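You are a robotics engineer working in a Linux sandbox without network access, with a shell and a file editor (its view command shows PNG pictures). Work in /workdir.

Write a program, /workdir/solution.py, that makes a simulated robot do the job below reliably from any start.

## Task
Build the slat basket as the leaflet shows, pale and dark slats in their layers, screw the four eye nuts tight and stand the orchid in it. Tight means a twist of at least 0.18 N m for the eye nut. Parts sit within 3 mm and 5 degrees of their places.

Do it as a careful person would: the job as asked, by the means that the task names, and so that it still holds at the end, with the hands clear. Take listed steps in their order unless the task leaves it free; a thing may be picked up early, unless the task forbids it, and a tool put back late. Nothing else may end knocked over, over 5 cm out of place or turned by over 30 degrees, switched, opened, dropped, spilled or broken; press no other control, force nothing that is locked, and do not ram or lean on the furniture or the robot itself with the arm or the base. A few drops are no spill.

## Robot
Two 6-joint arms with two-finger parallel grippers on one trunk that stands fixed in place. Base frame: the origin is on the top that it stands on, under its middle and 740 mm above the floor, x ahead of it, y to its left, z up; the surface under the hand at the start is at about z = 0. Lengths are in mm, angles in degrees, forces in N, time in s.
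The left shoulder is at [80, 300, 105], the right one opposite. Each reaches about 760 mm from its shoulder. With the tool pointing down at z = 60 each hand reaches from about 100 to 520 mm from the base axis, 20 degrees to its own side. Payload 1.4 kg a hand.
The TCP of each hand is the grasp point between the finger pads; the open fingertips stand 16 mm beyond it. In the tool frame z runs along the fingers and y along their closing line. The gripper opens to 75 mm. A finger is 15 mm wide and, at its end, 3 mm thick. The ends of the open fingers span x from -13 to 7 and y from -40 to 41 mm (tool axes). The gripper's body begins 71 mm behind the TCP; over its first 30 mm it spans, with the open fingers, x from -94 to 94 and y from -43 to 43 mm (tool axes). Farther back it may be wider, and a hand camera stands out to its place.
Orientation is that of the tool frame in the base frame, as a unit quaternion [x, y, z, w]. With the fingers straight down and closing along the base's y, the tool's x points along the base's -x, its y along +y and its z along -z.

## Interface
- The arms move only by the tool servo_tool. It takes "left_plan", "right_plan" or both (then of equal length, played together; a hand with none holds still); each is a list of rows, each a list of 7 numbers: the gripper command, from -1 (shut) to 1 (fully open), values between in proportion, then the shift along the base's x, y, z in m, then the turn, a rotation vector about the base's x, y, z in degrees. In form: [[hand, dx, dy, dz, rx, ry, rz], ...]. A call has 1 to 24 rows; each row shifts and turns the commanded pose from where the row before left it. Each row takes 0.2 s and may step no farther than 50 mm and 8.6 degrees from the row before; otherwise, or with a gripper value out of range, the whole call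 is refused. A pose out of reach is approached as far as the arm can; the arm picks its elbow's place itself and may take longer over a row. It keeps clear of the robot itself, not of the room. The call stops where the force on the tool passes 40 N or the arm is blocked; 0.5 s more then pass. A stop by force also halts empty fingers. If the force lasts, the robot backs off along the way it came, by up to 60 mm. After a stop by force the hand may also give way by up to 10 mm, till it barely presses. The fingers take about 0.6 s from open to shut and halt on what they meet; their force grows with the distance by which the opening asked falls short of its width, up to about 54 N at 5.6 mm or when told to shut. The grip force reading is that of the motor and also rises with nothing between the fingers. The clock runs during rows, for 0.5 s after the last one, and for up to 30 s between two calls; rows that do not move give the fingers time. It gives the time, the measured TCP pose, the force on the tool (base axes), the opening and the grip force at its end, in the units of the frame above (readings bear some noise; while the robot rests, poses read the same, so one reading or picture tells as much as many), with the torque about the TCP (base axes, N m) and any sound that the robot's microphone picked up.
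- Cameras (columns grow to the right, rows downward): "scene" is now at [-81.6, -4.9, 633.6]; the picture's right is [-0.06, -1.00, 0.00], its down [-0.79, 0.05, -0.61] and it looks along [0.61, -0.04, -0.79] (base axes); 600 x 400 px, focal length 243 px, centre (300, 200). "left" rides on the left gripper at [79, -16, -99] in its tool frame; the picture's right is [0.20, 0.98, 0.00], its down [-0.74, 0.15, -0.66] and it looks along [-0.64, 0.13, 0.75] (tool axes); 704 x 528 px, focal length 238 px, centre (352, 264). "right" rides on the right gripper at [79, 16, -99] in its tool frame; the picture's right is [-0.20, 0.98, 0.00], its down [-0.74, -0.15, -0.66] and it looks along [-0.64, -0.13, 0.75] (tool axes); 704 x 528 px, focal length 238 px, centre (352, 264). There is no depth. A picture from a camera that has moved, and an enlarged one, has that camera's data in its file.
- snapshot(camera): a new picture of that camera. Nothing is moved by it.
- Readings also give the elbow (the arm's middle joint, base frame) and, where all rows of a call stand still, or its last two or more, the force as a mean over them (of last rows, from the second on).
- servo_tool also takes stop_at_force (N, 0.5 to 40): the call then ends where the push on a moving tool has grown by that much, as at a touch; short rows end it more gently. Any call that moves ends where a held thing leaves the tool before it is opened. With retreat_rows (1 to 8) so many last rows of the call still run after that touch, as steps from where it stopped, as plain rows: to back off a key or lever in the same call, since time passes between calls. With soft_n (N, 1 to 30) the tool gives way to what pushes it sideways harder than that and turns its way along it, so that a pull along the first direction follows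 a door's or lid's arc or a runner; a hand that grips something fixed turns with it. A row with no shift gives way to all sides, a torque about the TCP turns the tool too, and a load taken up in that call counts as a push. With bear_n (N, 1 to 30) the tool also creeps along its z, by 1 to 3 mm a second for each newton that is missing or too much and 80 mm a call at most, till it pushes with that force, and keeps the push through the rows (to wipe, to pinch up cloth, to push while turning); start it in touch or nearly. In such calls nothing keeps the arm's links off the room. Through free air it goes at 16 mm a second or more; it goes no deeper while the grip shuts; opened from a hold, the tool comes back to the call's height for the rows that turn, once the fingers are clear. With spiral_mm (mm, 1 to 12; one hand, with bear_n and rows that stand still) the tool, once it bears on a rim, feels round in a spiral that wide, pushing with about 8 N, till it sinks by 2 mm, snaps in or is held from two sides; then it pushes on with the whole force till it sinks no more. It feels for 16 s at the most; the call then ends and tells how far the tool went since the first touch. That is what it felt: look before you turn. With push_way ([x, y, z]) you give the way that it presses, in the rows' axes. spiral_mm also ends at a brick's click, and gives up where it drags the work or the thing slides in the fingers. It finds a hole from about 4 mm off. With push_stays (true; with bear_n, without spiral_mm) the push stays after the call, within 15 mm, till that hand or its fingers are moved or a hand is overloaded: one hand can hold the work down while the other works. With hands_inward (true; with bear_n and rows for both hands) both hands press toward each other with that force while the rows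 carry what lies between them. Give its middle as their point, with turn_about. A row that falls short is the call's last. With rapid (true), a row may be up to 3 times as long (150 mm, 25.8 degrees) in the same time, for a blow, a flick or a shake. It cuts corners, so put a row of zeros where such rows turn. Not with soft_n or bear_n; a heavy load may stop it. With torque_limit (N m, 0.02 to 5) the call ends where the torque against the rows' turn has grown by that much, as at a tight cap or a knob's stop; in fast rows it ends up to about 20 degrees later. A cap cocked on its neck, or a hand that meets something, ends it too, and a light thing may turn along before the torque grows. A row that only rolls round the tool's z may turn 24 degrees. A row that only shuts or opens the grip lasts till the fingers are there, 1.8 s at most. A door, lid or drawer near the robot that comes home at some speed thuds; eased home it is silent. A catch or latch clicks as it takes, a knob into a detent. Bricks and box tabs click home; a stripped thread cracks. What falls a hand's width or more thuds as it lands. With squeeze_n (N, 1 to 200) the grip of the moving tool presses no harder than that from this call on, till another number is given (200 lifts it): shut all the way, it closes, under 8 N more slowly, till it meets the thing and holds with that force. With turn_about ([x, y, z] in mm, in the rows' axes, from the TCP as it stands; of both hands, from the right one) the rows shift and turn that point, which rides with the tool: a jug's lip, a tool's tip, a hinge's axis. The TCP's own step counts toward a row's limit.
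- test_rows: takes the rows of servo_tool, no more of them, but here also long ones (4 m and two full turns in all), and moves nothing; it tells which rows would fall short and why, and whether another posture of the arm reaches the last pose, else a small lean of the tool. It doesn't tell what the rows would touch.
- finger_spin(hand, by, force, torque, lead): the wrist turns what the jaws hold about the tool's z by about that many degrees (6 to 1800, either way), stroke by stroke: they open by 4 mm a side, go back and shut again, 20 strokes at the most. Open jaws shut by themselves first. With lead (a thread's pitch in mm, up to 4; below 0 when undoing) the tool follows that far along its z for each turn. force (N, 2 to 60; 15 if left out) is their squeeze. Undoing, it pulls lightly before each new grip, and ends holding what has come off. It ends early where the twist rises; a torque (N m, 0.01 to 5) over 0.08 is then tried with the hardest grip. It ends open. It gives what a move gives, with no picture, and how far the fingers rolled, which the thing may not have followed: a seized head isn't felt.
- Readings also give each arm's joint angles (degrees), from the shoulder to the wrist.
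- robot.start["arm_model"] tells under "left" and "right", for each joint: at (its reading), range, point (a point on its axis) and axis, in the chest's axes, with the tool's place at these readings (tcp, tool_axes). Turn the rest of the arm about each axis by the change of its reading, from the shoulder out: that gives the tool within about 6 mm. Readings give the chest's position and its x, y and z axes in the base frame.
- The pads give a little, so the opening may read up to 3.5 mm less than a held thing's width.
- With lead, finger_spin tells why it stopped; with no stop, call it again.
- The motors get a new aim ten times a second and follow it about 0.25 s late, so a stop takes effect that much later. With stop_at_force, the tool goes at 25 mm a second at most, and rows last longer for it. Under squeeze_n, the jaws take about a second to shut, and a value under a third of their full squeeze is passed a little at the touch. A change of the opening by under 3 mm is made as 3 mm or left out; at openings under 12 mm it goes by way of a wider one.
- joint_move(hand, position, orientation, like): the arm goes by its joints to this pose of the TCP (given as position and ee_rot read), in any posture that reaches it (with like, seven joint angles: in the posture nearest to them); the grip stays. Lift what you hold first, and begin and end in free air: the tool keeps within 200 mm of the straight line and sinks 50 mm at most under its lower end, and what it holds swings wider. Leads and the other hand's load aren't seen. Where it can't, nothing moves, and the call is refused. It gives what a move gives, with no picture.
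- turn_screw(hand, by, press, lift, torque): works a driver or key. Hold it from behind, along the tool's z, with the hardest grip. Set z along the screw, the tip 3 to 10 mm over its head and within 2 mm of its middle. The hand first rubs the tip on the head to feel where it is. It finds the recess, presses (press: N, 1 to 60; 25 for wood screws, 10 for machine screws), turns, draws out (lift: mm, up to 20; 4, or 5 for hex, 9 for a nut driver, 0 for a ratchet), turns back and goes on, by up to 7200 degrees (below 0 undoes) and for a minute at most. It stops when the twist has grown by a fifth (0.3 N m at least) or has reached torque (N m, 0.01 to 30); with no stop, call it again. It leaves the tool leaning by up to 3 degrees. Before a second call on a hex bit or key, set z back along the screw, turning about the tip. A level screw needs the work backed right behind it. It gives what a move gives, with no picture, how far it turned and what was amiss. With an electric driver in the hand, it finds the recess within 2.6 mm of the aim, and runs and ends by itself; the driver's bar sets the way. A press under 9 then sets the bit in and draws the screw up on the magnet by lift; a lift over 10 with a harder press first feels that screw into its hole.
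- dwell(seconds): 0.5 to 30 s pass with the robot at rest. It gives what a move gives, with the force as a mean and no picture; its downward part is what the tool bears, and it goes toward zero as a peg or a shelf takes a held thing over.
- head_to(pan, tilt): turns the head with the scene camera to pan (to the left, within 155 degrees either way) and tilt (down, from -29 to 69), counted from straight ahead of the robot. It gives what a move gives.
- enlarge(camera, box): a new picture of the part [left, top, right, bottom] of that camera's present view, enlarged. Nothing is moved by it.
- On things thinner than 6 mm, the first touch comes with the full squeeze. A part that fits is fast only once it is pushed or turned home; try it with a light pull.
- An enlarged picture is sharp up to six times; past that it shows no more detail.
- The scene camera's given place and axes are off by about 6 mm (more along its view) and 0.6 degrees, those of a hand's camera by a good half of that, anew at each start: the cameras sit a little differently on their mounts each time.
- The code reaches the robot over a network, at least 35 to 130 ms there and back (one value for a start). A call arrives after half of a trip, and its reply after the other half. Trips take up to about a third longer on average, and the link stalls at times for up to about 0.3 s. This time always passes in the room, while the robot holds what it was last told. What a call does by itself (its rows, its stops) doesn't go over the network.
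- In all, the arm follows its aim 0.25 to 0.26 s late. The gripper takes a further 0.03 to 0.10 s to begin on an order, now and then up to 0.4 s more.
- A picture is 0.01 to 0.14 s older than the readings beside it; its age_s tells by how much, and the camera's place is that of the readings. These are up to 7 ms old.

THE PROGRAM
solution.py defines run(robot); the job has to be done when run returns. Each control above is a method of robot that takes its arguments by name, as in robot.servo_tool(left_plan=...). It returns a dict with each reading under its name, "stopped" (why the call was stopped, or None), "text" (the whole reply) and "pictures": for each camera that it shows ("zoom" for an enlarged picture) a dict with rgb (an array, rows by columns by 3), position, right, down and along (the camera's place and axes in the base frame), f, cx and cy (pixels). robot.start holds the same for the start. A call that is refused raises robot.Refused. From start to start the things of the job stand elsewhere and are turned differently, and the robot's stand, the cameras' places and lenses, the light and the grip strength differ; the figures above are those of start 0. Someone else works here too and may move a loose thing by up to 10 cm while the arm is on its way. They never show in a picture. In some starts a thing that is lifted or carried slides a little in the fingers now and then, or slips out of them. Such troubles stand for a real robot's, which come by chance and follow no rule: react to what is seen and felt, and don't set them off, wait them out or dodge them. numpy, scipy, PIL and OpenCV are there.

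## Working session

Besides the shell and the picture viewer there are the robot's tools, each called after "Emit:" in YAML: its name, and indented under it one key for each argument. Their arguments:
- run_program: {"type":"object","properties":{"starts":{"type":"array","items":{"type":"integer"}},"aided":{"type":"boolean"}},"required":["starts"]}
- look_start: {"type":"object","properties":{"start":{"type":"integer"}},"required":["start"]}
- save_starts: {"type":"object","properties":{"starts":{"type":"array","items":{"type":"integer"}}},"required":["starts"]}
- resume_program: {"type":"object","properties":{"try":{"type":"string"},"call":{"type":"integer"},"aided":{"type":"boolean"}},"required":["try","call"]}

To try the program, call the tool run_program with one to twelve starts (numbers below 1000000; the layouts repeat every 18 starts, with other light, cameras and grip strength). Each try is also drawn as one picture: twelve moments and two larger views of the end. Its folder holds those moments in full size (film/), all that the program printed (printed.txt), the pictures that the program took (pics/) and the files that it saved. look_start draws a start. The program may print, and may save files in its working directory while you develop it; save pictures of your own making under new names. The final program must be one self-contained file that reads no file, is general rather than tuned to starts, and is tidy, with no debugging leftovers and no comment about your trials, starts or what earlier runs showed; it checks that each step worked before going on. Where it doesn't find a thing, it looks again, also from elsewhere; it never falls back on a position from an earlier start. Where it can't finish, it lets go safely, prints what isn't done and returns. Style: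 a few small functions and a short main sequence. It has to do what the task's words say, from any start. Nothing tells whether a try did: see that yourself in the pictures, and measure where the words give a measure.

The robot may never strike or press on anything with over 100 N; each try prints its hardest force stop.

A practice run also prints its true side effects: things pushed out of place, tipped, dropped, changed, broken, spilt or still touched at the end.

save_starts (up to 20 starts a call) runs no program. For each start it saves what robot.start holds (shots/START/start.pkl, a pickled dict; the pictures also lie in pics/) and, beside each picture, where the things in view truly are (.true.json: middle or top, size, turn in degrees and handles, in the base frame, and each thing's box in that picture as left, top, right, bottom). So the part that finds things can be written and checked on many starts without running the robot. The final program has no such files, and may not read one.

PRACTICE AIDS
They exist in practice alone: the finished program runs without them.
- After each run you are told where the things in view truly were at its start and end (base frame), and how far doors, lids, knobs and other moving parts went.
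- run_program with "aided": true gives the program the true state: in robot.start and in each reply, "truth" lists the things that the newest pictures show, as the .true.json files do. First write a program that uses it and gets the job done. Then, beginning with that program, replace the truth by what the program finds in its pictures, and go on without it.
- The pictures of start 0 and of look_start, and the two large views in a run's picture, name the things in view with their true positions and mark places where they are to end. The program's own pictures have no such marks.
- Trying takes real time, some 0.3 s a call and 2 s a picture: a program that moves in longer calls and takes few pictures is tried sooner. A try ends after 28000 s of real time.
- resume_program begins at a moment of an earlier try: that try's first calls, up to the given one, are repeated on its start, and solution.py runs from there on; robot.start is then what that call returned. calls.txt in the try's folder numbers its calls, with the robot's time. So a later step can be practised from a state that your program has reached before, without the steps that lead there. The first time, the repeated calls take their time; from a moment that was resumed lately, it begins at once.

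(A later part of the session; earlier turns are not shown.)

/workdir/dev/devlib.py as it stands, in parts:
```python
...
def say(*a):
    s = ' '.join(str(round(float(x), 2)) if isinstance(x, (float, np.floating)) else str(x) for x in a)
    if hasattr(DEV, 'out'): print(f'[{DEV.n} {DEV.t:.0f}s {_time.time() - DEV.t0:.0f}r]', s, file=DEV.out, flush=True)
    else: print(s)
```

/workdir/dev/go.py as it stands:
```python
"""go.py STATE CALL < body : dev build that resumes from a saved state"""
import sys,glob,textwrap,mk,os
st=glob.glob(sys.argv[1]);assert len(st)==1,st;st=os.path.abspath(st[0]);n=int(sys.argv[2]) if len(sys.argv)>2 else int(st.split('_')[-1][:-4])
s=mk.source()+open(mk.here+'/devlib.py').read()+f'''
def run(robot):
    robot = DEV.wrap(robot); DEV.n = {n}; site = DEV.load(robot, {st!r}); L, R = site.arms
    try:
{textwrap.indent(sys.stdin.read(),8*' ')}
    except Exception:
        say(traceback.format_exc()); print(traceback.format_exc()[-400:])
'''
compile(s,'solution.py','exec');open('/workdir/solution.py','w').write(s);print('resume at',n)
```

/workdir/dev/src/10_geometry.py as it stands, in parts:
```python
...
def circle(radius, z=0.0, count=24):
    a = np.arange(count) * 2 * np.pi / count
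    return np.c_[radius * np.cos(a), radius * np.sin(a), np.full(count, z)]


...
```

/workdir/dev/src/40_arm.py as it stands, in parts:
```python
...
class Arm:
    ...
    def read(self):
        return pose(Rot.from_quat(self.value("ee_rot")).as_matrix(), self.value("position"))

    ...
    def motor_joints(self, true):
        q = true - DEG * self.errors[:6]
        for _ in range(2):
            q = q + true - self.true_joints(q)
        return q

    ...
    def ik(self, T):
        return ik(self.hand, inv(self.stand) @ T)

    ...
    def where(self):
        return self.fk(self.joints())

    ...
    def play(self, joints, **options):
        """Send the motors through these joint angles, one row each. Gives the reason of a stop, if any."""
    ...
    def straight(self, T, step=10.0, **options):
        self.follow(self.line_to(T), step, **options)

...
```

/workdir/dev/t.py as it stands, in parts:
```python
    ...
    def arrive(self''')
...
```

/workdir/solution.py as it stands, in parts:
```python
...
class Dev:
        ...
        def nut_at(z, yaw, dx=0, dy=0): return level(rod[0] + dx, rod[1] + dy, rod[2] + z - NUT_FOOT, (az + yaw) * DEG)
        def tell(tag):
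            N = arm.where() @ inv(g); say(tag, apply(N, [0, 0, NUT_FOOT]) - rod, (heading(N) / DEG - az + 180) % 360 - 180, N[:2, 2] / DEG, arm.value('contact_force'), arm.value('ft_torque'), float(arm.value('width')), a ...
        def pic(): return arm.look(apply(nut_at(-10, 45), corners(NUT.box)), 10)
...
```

Emit:
resume_program:
  try: "023_start0"
  call: 596

```text
start 0: the program ran to its end; ended at 1153 s after 39 calls; force stops 0; side effects: none; picture: runs/025_start0/film.png
truly, at the start (base frame, mm): pale slat middle [278.0, 14.0, 7.0], turned 4.0 degrees; pale slat middle [362.0, 109.0, 7.0], turned -6.0 degrees; pale slat middle [331.0, 155.0, 7.0], turned 2.0 degrees; pale slat middle [302.0, 203.0, 7.0], turned 179.0 degrees; dark slat middle [182.0, -151.0, 7.0], turned -82.0 degrees; dark slat middle [311.0, -293.0, 7.0], turned -9.0 degrees; dark slat middle [298.0, -364.0, 7.0], turned -5.0 degrees; dark slat middle [266.0, -424.0, 7.0], turned -5.0 degrees; pale slat middle [270.0, 254.0, 7.0], turned 10.0 degrees; pale slat middle [363.0, 314.0, 7.0], turned -3.0 degrees; pale slat middle [426.0, 399.0, 7.0], turned 1.0 degrees; pale slat middle [511.0, 158.0, 7.0], turned -101.0 degrees; dark slat middle [262.0, -506.0, 7.0], turned 178.0 degrees; dark slat middle [472.0, -551.0, 7.0], turned 10.0 degrees; basket orchid middle [612.0, -359.0, 72.0], turned -1.0 degrees; eye nut middle [539.0, -442.0, 7.0], turned 162.0 degrees
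truly, at the end (base frame, mm): pale slat middle [438.0, -107.0, 44.0], turned -90.0 degrees; pale slat middle [377.0, -169.0, 30.0], turned 0.0 degrees; pale slat middle [378.0, -44.0, 30.0], turned 1.0 degrees; pale slat middle [316.0, -107.0, 44.0], turned 90.0 degrees; dark slat middle [378.0, -169.0, 58.0], turned -180.0 degrees; dark slat middle [439.0, -107.0, 72.0], turned 91.0 degrees; dark slat middle [316.0, -107.0, 72.0], turned 90.0 degrees; dark slat middle [376.0, -45.0, 58.0], turned 0.0 degrees; pale slat middle [377.0, -169.0, 86.0], turned -180.0 degrees; pale slat middle [378.0, -45.0, 86.0], turned 0.0 degrees; pale slat middle [439.0, -107.0, 100.0], turned -90.0 degrees; pale slat middle [316.0, -107.0, 100.0], turned -90.0 degrees; dark slat middle [378.0, -169.0, 114.0], turned -180.0 degrees; dark slat middle [377.0, -45.0, 114.0], turned 0.0 degrees; basket orchid middle [612.0, -359.0, 72.0], turned -1.0 degrees; eye nut middle [539.0, -442.0, 7.0], turned 162.0 degrees
.0]
chest axes: [[1.0, 0.0, 0.0], [0.0, 1.0, 0.0], [0.0, 0.0, 1.0]]
head pan, tilt: [-3.5, 52.2]
stopped in row 2 (right hand): the held thing left the tool; the commanded pose is now the measured one
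```

```bash
cd /workdir; cat runs/025_start0/say.txt | head -100
```

```text
[597 1109s 2r] step -38.5 [  0.32   1.97 -11.46] -36.33 [-0.24  0.17] [-1.5 -3.5  0.4] [-0.09 -0.19  0.29] 27.0 None None
[598 1110s 3r] step -48.5 [  0.33   2.2  -11.73] -45.71 [-0.33  0.05] [-1.9 -4.3 -0.3] [ 0.27 -0.21  0.43] 27.0 None None
[599 1111s 4r] step -58.5 [  0.24   1.89 -11.68] -56.26 [0.01 0.09] [-0.6 -2.  -0.2] [ 0.04 -0.05  0.34] 27.0 None None
[602 1116s 7r] grip [ -0.59   0.43 -11.99] 34.45 [-0.1   0.12] [1.2 0.6 0.5] [0.   0.14 0.1 ] 5.4 None None
[604 1117s 9r] step 23.74175734300323 [ -1.43   0.99 -11.94] 27.18 [-0.19  0.16] [ 2.2 -0.3  0.7] [ 0.   -0.01  0.42] 5.4 None None
[605 1118s 11r] step 13.74175734300323 [ -1.36   0.95 -12.11] 17.86 [-0.35  0.29] [ 1.4 -0.7  1.5] [0.05 0.   0.48] 5.7 None None
[606 1119s 12r] step 3.741757343003229 [ -2.14   1.24 -12.17] 8.2 [-0.03  0.73] [-0.9 -2.6 -1. ] [ 0.16 -0.1   0.69] 5.7 None None
[607 1120s 14r] step -6.258242656996771 [ -2.02   0.94 -12.12] -1.25 [0.06 0.78] [ 1.6 -2.8 -0.8] [0.08 0.   0.68] 5.7 None None
[608 1122s 15r] step -16.25824265699677 [ -1.72   0.37 -12.  ] -10.89 [-0.03  0.81] [ 0.4 -1.  -3.5] [0.02 0.03 0.75] 5.7 None None
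[609 1122s 17r] step -26.25824265699677 [ -1.79   1.12 -11.99] -20.36 [-0.12  1.13] [-0.5 -2.8 -0.3] [0.1  0.12 0.91] 5.9 None None
[610 1124s 18r] step -36.25824265699677 [ -1.97   1.18 -12.03] -30.07 [0.24 1.13] [-2.1 -5.1  0. ] [ 0.29 -0.16  1.15] 6.2 None None
[611 1125s 20r] step -46.25824265699677 [ -1.83   0.99 -11.77] -40.23 [0.71 1.33] [ 2.8 -1.1  1.8] [0.25 0.01 1.06] 7.0 None None
[612 1126s 21r] step -56.25824265699677 [ -2.33   1.15 -11.79] -49.72 [0.87 1.33] [ 0.8 -4.2  0.2] [0.2  0.1  1.17] 7.8 None None
[613 1127s 23r] step -66.25824265699677 [ -2.16   1.46 -11.91] -59.63 [1.23 1.43] [-1.  -4.  -0.1] [ 0.21 -0.15  1.17] 8.4 None None
[616 1132s 25r] grip [ -1.28   0.07 -11.81] 30.68 [-0.05 -0.32] [-1.   0.2 -0.9] [ 0.    0.04 -0.02] 27.3 None None
[618 1134s 27r] step 20.371803980943575 [ -1.02   2.23 -11.94] 22.65 [-0.03 -0.56] [1.7 0.  0.8] [-0.03  0.04  0.27] 27.3 None None
[619 1135s 28r] step 10.371803980943575 [  1.57   1.42 -12.04] 11.05 [-0.26 -0.36] [-0.8  0.4  0.8] [ 0.06 -0.03 -0.08] 25.9 None None
[620 1136s 29r] step 0.37180398094357514 [ 4.09  2.37 -8.06] -1.61 [-0.54 -1.45] [1.  2.4 2.3] [-0.17  0.16 -0.52] 19.2 None None
[621 1137s 30r] step -9.628196019056425 [ 7.51  0.81 -7.47] -12.89 [-1.59 -0.88] [-0.9  1.   0. ] [-0.4   0.02 -0.75] 14.0 None None
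[622 1138s 31r] step -19.628196019056425 [13.56 -1.49 -5.45] -21.42 [-3.22 -0.13] [ 2.8  1.1 -0.7] [-0.38  0.02 -0.33] 8.1 None None
[623 1139s 32r] step -29.628196019056425 [15.63 -2.74 -5.54] -31.32 [-3.82  0.59] [ 1.2 -1.5 -0.7] [-0.36 -0.02 -0.34] 6.5 None None
[624 1140s 34r] step -39.628196019056425 [15.87 -3.64 -5.52] -40.72 [-3.86  0.99] [ 2.3 -0.6  0.9] [-0.28 -0.04 -0.19] 5.4 None None
[625 1141s 35r] step -49.628196019056425 [15.06 -3.08 -5.47] -49.26 [-3.31  0.65] [ 0.7 -4.7 -0.6] [ 0.28 -0.05  0.26] 5.1 None None
[626 1142s 36r] step -59.628196019056425 [15.14 -3.77 -5.04] -58.91 [-3.2   0.62] [ 0.4 -5.8 -2.1] [ 0.4  -0.07  0.47] 5.7 None None
[629 1148s 38r] grip [ -0.78   0.81 -11.84] 31.55 [-0.29 -0.11] [-0.8 -0.6  0. ] [-0.01 -0.18  0.04] 27.3 None None
[631 1149s 40r] step 21.0906821865389 [  0.21   3.08 -11.88] 23.17 [-0.44 -0.65] [ 2.1  0.3 -0.1] [-0.04 -0.04  0.22] 27.0 None None
[632 1150s 41r] step 11.0906821865389 [  1.37   2.95 -11.92] 12.02 [-0.37 -0.68] [2.5 0.8 0.2] [-0.15 -0.15 -0.06] 25.7 None None
[633 1151s 42r] step 1.0906821865388991 [ 5.1   1.99 -7.48] -0.97 [-0.94 -1.54] [2.7 3.1 3.5] [-0.17  0.13 -0.48] 18.6 None None
[634 1152s 43r] stop right stopped in row 2 (right hand): the held thing left the tool; the commanded pose is now the measured one
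[634 1152s 43r] step -8.9093178134611 [17.08  2.94 -2.53] -9.93 [-4.09 -0.81] [2.  1.6 0.1] [-0.03  0.   -0.06] 0.0 None stopped in row 2 (right hand): the held thing left the tool; the commanded pose is now the measured one
```

```bash
cd /workdir/dev; (cat nutlib.txt; cat <<'E'
def q(z, dx, dy, yaw=45): return arm.motor_joints(arm.ik(nut_at(z, yaw, dx, dy) @ g))
c = np.array([0.7, 0.6])
for o in [(6, 0), (0, 6), (2, 0), (0, 2), (-2, 0), (0, -2), (3.5, 0), (0, 3.5), (-3.5, 0), (0, -3.5)]:
    dx, dy = c + o
    arm.arrive(nut_at(3, 45, dx, dy) @ g, 0.8, tries=3)
    arm.straight(nut_at(-10, 45, dx, dy) @ g, 1.5); tell(f'{o} down')
    if max(o) < 6:
        for r in (1.5, 3):
            arm.play([q(-10, dx + a, dy + b) for a, b, _ in circle(r, 0, 10)] + [q(-10, dx, dy)] * 2); tell(f'   circle {r}')
    arm.straight(nut_at(7, 45, dx, dy) @ g, 3); tell('   up')
    if arm.where()[2, 3] < (nut_at(0, 45) @ g)[2, 3]: pic(); break
pic()
E
) | python3 go.py st/over_504.pkl 504
```

```text
resume at 504
```

Emit:
resume_program:
  try: "021_start0"
  call: 504

```text
start 0: the program ran to its end; ended at 1031 s after 53 calls; force stops 0; side effects: sb nut is still touched; picture: runs/026_start0/film.png
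truly, at the start (base frame, mm): pale slat middle [278.0, 14.0, 7.0], turned 4.0 degrees; pale slat middle [362.0, 109.0, 7.0], turned -6.0 degrees; pale slat middle [331.0, 155.0, 7.0], turned 2.0 degrees; pale slat middle [302.0, 203.0, 7.0], turned 179.0 degrees; dark slat middle [182.0, -151.0, 7.0], turned -82.0 degrees; dark slat middle [311.0, -293.0, 7.0], turned -9.0 degrees; dark slat middle [298.0, -364.0, 7.0], turned -5.0 degrees; dark slat middle [266.0, -424.0, 7.0], turned -5.0 degrees; pale slat middle [270.0, 254.0, 7.0], turned 10.0 degrees; pale slat middle [363.0, 314.0, 7.0], turned -3.0 degrees; pale slat middle [426.0, 399.0, 7.0], turned 1.0 degrees; pale slat middle [511.0, 158.0, 7.0], turned -101.0 degrees; dark slat middle [262.0, -506.0, 7.0], turned 178.0 degrees; dark slat middle [472.0, -551.0, 7.0], turned 10.0 degrees; basket orchid middle [612.0, -359.0, 72.0], turned -1.0 degrees; eye nut middle [539.0, -442.0, 7.0], turned 162.0 degrees
truly, at the end (base frame, mm): pale slat middle [439.0, -106.0, 44.0], turned -90.0 degrees; pale slat middle [376.0, -168.0, 30.0], turned -1.0 degrees; pale slat middle [378.0, -43.0, 30.0], turned 0.0 degrees; pale slat middle [315.0, -105.0, 44.0], turned 89.0 degrees; dark slat middle [376.0, -167.0, 58.0], turned 179.0 degrees; dark slat middle [439.0, -106.0, 72.0], turned 90.0 degrees; dark slat middle [315.0, -105.0, 72.0], turned 89.0 degrees; dark slat middle [376.0, -44.0, 58.0], turned 0.0 degrees; pale slat middle [377.0, -167.0, 86.0], turned 180.0 degrees; pale slat middle [378.0, -43.0, 86.0], turned -1.0 degrees; pale slat middle [439.0, -106.0, 100.0], turned -91.0 degrees; pale slat middle [316.0, -105.0, 100.0], turned -91.0 degrees; dark slat middle [376.0, -167.0, 114.0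], turned -180.0 degrees; dark slat middle [378.0, -43.0, 114.0], turned 0.0 degrees; eye nut middle [539.0, -442.0, 7.0], turned 162.0 degrees; eye nut middle [318.0, -171.0, 155.0], turned -107.0 degrees
```

```bash
cd /workdir; grep -v arrive runs/026_start0/say.txt | cut -c1-110
```

```text
[506 909s 3r] (6, 0) down [ 6.81  0.95 -1.89] 45.01 [-0.77 -0.49] [ 0.3 -0.4  4.6] [-0.03  0.08 -0.01] 5.4 Non
[507 911s 4r]    up [6.92 1.3  5.03] 45.09 [-0.02 -0.33] [-0.5 -0.3 -1.1] [ 0.02 -0.01  0.02] 5.4 None None
[510 918s 7r] (0, 6) down [ 0.41  6.66 -2.02] 45.02 [-0.76 -0.43] [ 0.2 -0.6  6.7] [-0.11  0.11 -0.01] 5.4 Non
[511 920s 8r]    up [1.55 7.52 7.49] 45.17 [-0.09 -0.16] [-3.8 -0.1 -3.4] [ 0.04 -0.13  0.02] 5.4 None None
[514 926s 11r] (2, 0) down [ 3.37  0.95 -1.77] 45.01 [-1.21 -0.68] [-0.3  1.   4.5] [-0.07  0.11 -0.03] 5.4 No
[515 929s 13r]    circle 1.5 [ 3.12  2.17 -1.71] 45.13 [-1.14 -1.18] [-0.3 -1.   4.1] [-0.05  0.1  -0.02] 5.4 
[516 932s 15r]    circle 3 [ 4.04  2.41 -1.91] 44.93 [-1.3  -1.52] [-0.7 -1.8  3.8] [-0.04  0.15  0.  ] 5.4 No
[517 934s 17r]    up [3.12 1.48 6.01] 44.98 [-0.2  -0.64] [-0.6 -0.2 -1.3] [ 0.02 -0.04  0.02] 5.4 None None
[519 939s 19r] (0, 2) down [ 0.13  1.86 -5.22] 45.1 [-0.3   0.07] [1.6 0.4 3.3] [-0.08  0.14  0.01] 5.4 None N
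[520 942s 21r]    circle 1.5 [ 0.53  1.56 -5.46] 44.95 [-0.62 -0.06] [-0.6 -0.1  3.2] [-0.16  0.15  0.04] 5.4 
[521 945s 23r]    circle 3 [ 0.07  2.46 -5.35] 45.03 [-0.68 -0.39] [ 0.  -0.4  2.2] [-0.09  0.06  0.01] 5.4 No
[522 947s 24r]    up [1.23 2.11 5.15] 45.0 [-0.04 -0.04] [ 0.   0.4 -2.1] [ 0.01 -0.04 -0.02] 5.4 None None
[524 952s 27r] (-2, 0) down [-0.55  1.11 -5.32] 44.99 [-0.49 -0.25] [1.3 0.1 3.8] [-0.08  0.25  0.01] 5.4 None
[525 955s 29r]    circle 1.5 [-0.43  1.37 -5.39] 44.97 [-1.01 -0.51] [-1.3 -0.5  3.4] [-0.18  0.17  0.03] 5.4 
[526 958s 32r]    circle 3 [-0.55  1.67 -5.45] 44.97 [-0.97 -0.8 ] [-0.5 -0.3  3.3] [-0.2   0.21 -0.04] 5.4 No
[527 960s 34r]    up [-0.33  1.89  4.51] 45.17 [-0.46 -0.33] [-0.3  0.  -0.5] [0.01 0.   0.04] 5.4 None None
[530 967s 37r] (0, -2) down [ 0.81 -0.59 -1.88] 44.98 [-1.28 -0.59] [-0.3  0.1  5. ] [-0.04  0.07 -0.02] 5.4 N
[531 970s 39r]    circle 1.5 [ 0.73 -0.24 -1.92] 44.94 [-1.15 -0.95] [-0.7 -0.9  3.5] [0.   0.07 0.  ] 5.4 Non
[532 973s 41r]    circle 3 [ 2.12  0.63 -1.7 ] 45.01 [-1.3  -1.35] [-1.1 -2.   5.4] [-0.01  0.1   0.  ] 5.4 No
[533 975s 43r]    up [ 0.92 -0.47  5.52] 44.98 [-0.21 -0.65] [-0.8 -0.2 -0.9] [0.04 0.01 0.01] 5.4 None None
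[537 983s 47r] (3.5, 0) down [ 3.56  1.27 -1.92] 44.91 [-0.84 -0.56] [-0.4 -0.1  4.1] [-0.03  0.13 -0.02] 5.4 
[538 986s 49r]    circle 1.5 [ 3.49  2.37 -1.71] 44.99 [-0.9  -0.89] [-0.3 -0.5  4.6] [-0.06  0.12 -0.02] 5.4 
[539 989s 52r]    circle 3 [ 4.36  3.13 -1.98] 45.02 [-0.85 -1.14] [-0.4 -0.6  4.3] [-0.02  0.11 -0.02] 5.4 No
[540 991s 53r]    up [4.11 2.32 6.49] 45.06 [-0.19 -0.45] [-0.1  0.3 -1.4] [ 0.   -0.02  0.01] 5.4 None None
[542 996s 55r] (0, 3.5) down [ 0.96  4.59 -1.99] 45.01 [-0.85 -0.51] [0.2 0.2 5.2] [-0.08  0.04  0.03] 5.4 Non
[543 999s 58r]    circle 1.5 [ 0.71  5.69 -1.8 ] 45.13 [-1.11 -0.99] [-1.1 -1.5  3.5] [-0.07  0.08 -0.01] 5.4 
[544 1002s 61r]    circle 3 [ 2.43  6.79 -1.91] 45.02 [-1.28 -1.3 ] [-0.9 -1.1  3.9] [-0.03  0.08  0.  ] 5.4 N
[545 1004s 62r]    up [0.19 5.28 6.65] 45.08 [-0.15 -0.71] [-0.2 -0.9 -1.6] [ 0.01 -0.02 -0.01] 5.4 None None
[547 1008s 65r] (-3.5, 0) down [-2.87  1.01 -1.84] 44.88 [-0.65 -0.4 ] [-1.7 -0.4  4.5] [-0.09  0.08 -0.02] 5.
[548 1011s 67r]    circle 1.5 [-3.02  1.69 -1.87] 45.05 [-1.08 -0.84] [-0.1 -0.2  4.4] [-0.1   0.08 -0.01] 5.4
[549 1014s 69r]    circle 3 [-0.99  1.05 -5.38] 44.72 [-1.07 -0.76] [-1.1 -1.   1.7] [-0.16  0.13 -0.04] 5.4 N
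[550 1017s 71r]    up [-1.27  0.94  4.53] 44.89 [-0.21 -0.2 ] [ 0.6  0.2 -0.3] [ 0.01 -0.09 -0.01] 5.4 None No
[553 1023s 74r] (0, -3.5) down [ 0.16 -2.62 -2.1 ] 44.88 [-1.03 -0.72] [0.7 0.8 6. ] [-0.05  0.1  -0.02] 5.4 N
[554 1026s 76r]    circle 1.5 [ 0.27 -2.1  -2.16] 44.92 [-0.89 -0.9 ] [-1.1 -0.7  4.7] [-0.07  0.1  -0.01] 5.4
[555 1029s 78r]    circle 3 [ 0.79 -1.1  -1.9 ] 45.09 [-0.93 -1.5 ] [ 0.  -1.   4.1] [0.05 0.14 0.05] 5.4 None
[556 1031s 79r]    up [ 1.17 -2.92  4.67] 44.99 [-0.13 -0.6 ] [-0.9  1.  -0.2] [ 0.02 -0.02  0.02] 5.4 None No
```

```bash
cd /workdir/dev; (cat nutlib.txt; cat <<'E'
c = np.array([-0.1, 1.3])
for o in [(2.5, 0), (0, 2.5), (-2.5, 0), (0, -2.5), (3, 3), (-3, -3)]:
    dx, dy = c + o
    arm.arrive(nut_at(3, 45, dx, dy) @ g, 0.8, tries=3)
    arm.straight(nut_at(-4, 45, dx, dy) @ g, 1.5); tell(f'{o} down')
    arm.play([ik(arm.hand, arm.aim)] * 2, bear_n=4, spiral_mm=5, push_way=[0, 0, -1]); tell('   spiral'); say(arm.reply['text'].split('head pan')[-1])
    arm.aim = arm.read()
    arm.straight(nut_at(10, 45, dx, dy) @ g, 3); tell('   up')
    if arm.where()[2, 3] < (nut_at(0, 45) @ g)[2, 3]: pic(); break
pic()
E
) | python3 go.py st/over_504.pkl 504
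```

```text
resume at 504
```

Emit:
resume_program:
  try: "021_start0"
  call: 504

```text
start 0: the program ran to its end; ended at 929 s after 6 calls; force stops 0; side effects: sb nut is still touched; picture: runs/027_start0/film.png
truly, at the start (base frame, mm): pale slat middle [278.0, 14.0, 7.0], turned 4.0 degrees; pale slat middle [362.0, 109.0, 7.0], turned -6.0 degrees; pale slat middle [331.0, 155.0, 7.0], turned 2.0 degrees; pale slat middle [302.0, 203.0, 7.0], turned 179.0 degrees; dark slat middle [182.0, -151.0, 7.0], turned -82.0 degrees; dark slat middle [311.0, -293.0, 7.0], turned -9.0 degrees; dark slat middle [298.0, -364.0, 7.0], turned -5.0 degrees; dark slat middle [266.0, -424.0, 7.0], turned -5.0 degrees; pale slat middle [270.0, 254.0, 7.0], turned 10.0 degrees; pale slat middle [363.0, 314.0, 7.0], turned -3.0 degrees; pale slat middle [426.0, 399.0, 7.0], turned 1.0 degrees; pale slat middle [511.0, 158.0, 7.0], turned -101.0 degrees; dark slat middle [262.0, -506.0, 7.0], turned 178.0 degrees; dark slat middle [472.0, -551.0, 7.0], turned 10.0 degrees; basket orchid middle [612.0, -359.0, 72.0], turned -1.0 degrees; eye nut middle [539.0, -442.0, 7.0], turned 162.0 degrees
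truly, at the end (base frame, mm): pale slat middle [439.0, -107.0, 44.0], turned -90.0 degrees; pale slat middle [377.0, -168.0, 30.0], turned 0.0 degrees; pale slat middle [378.0, -43.0, 30.0], turned -1.0 degrees; pale slat middle [315.0, -104.0, 44.0], turned 89.0 degrees; dark slat middle [377.0, -168.0, 58.0], turned 180.0 degrees; dark slat middle [439.0, -107.0, 72.0], turned 89.0 degrees; dark slat middle [315.0, -106.0, 72.0], turned 89.0 degrees; dark slat middle [377.0, -44.0, 58.0], turned 0.0 degrees; pale slat middle [376.0, -168.0, 86.0], turned 179.0 degrees; pale slat middle [378.0, -43.0, 86.0], turned -1.0 degrees; pale slat middle [438.0, -106.0, 100.0], turned -90.0 degrees; pale slat middle [315.0, -104.0, 100.0], turned -90.0 degrees; dark slat middle [376.0, -168.0, 114.0], turned 180.0 degrees; dark slat middle [377.0, -43.0, 114.0], turned -1.0 degrees; eye nut middle [539.0, -442.0, 7.0], turned 162.0 degrees; eye nut middle [315.0, -167.0, 146.0], turned -107.0 degrees
```

```bash
cd /workdir; grep -v arrive runs/027_start0/say.txt | cut -c1-250
```

```text
[506 908s 2r] (2.5, 0) down [ 2.88  1.32 -1.64] 45.16 [-0.08 -0.05] [1.1 0.3 3.3] [-0.04  0.05 -0.03] 5.4 None None
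[507 925s 15r]    spiral [ 3.35  0.65 -1.77] 45.25 [-5.45 -1.58] [ 2.  -1.5  6.5] [-0.01  0.    0.05] 5.4 None None
[507 925s 15r] , tilt: [-3.5, 52.2]
[508 928s 18r]    up [-3.74  1.13 -4.92] 45.4 [2.12 0.68] [-0.9 -0.9 -2.8] [ 0.19 -0.3   0.  ] 5.4 None None
```

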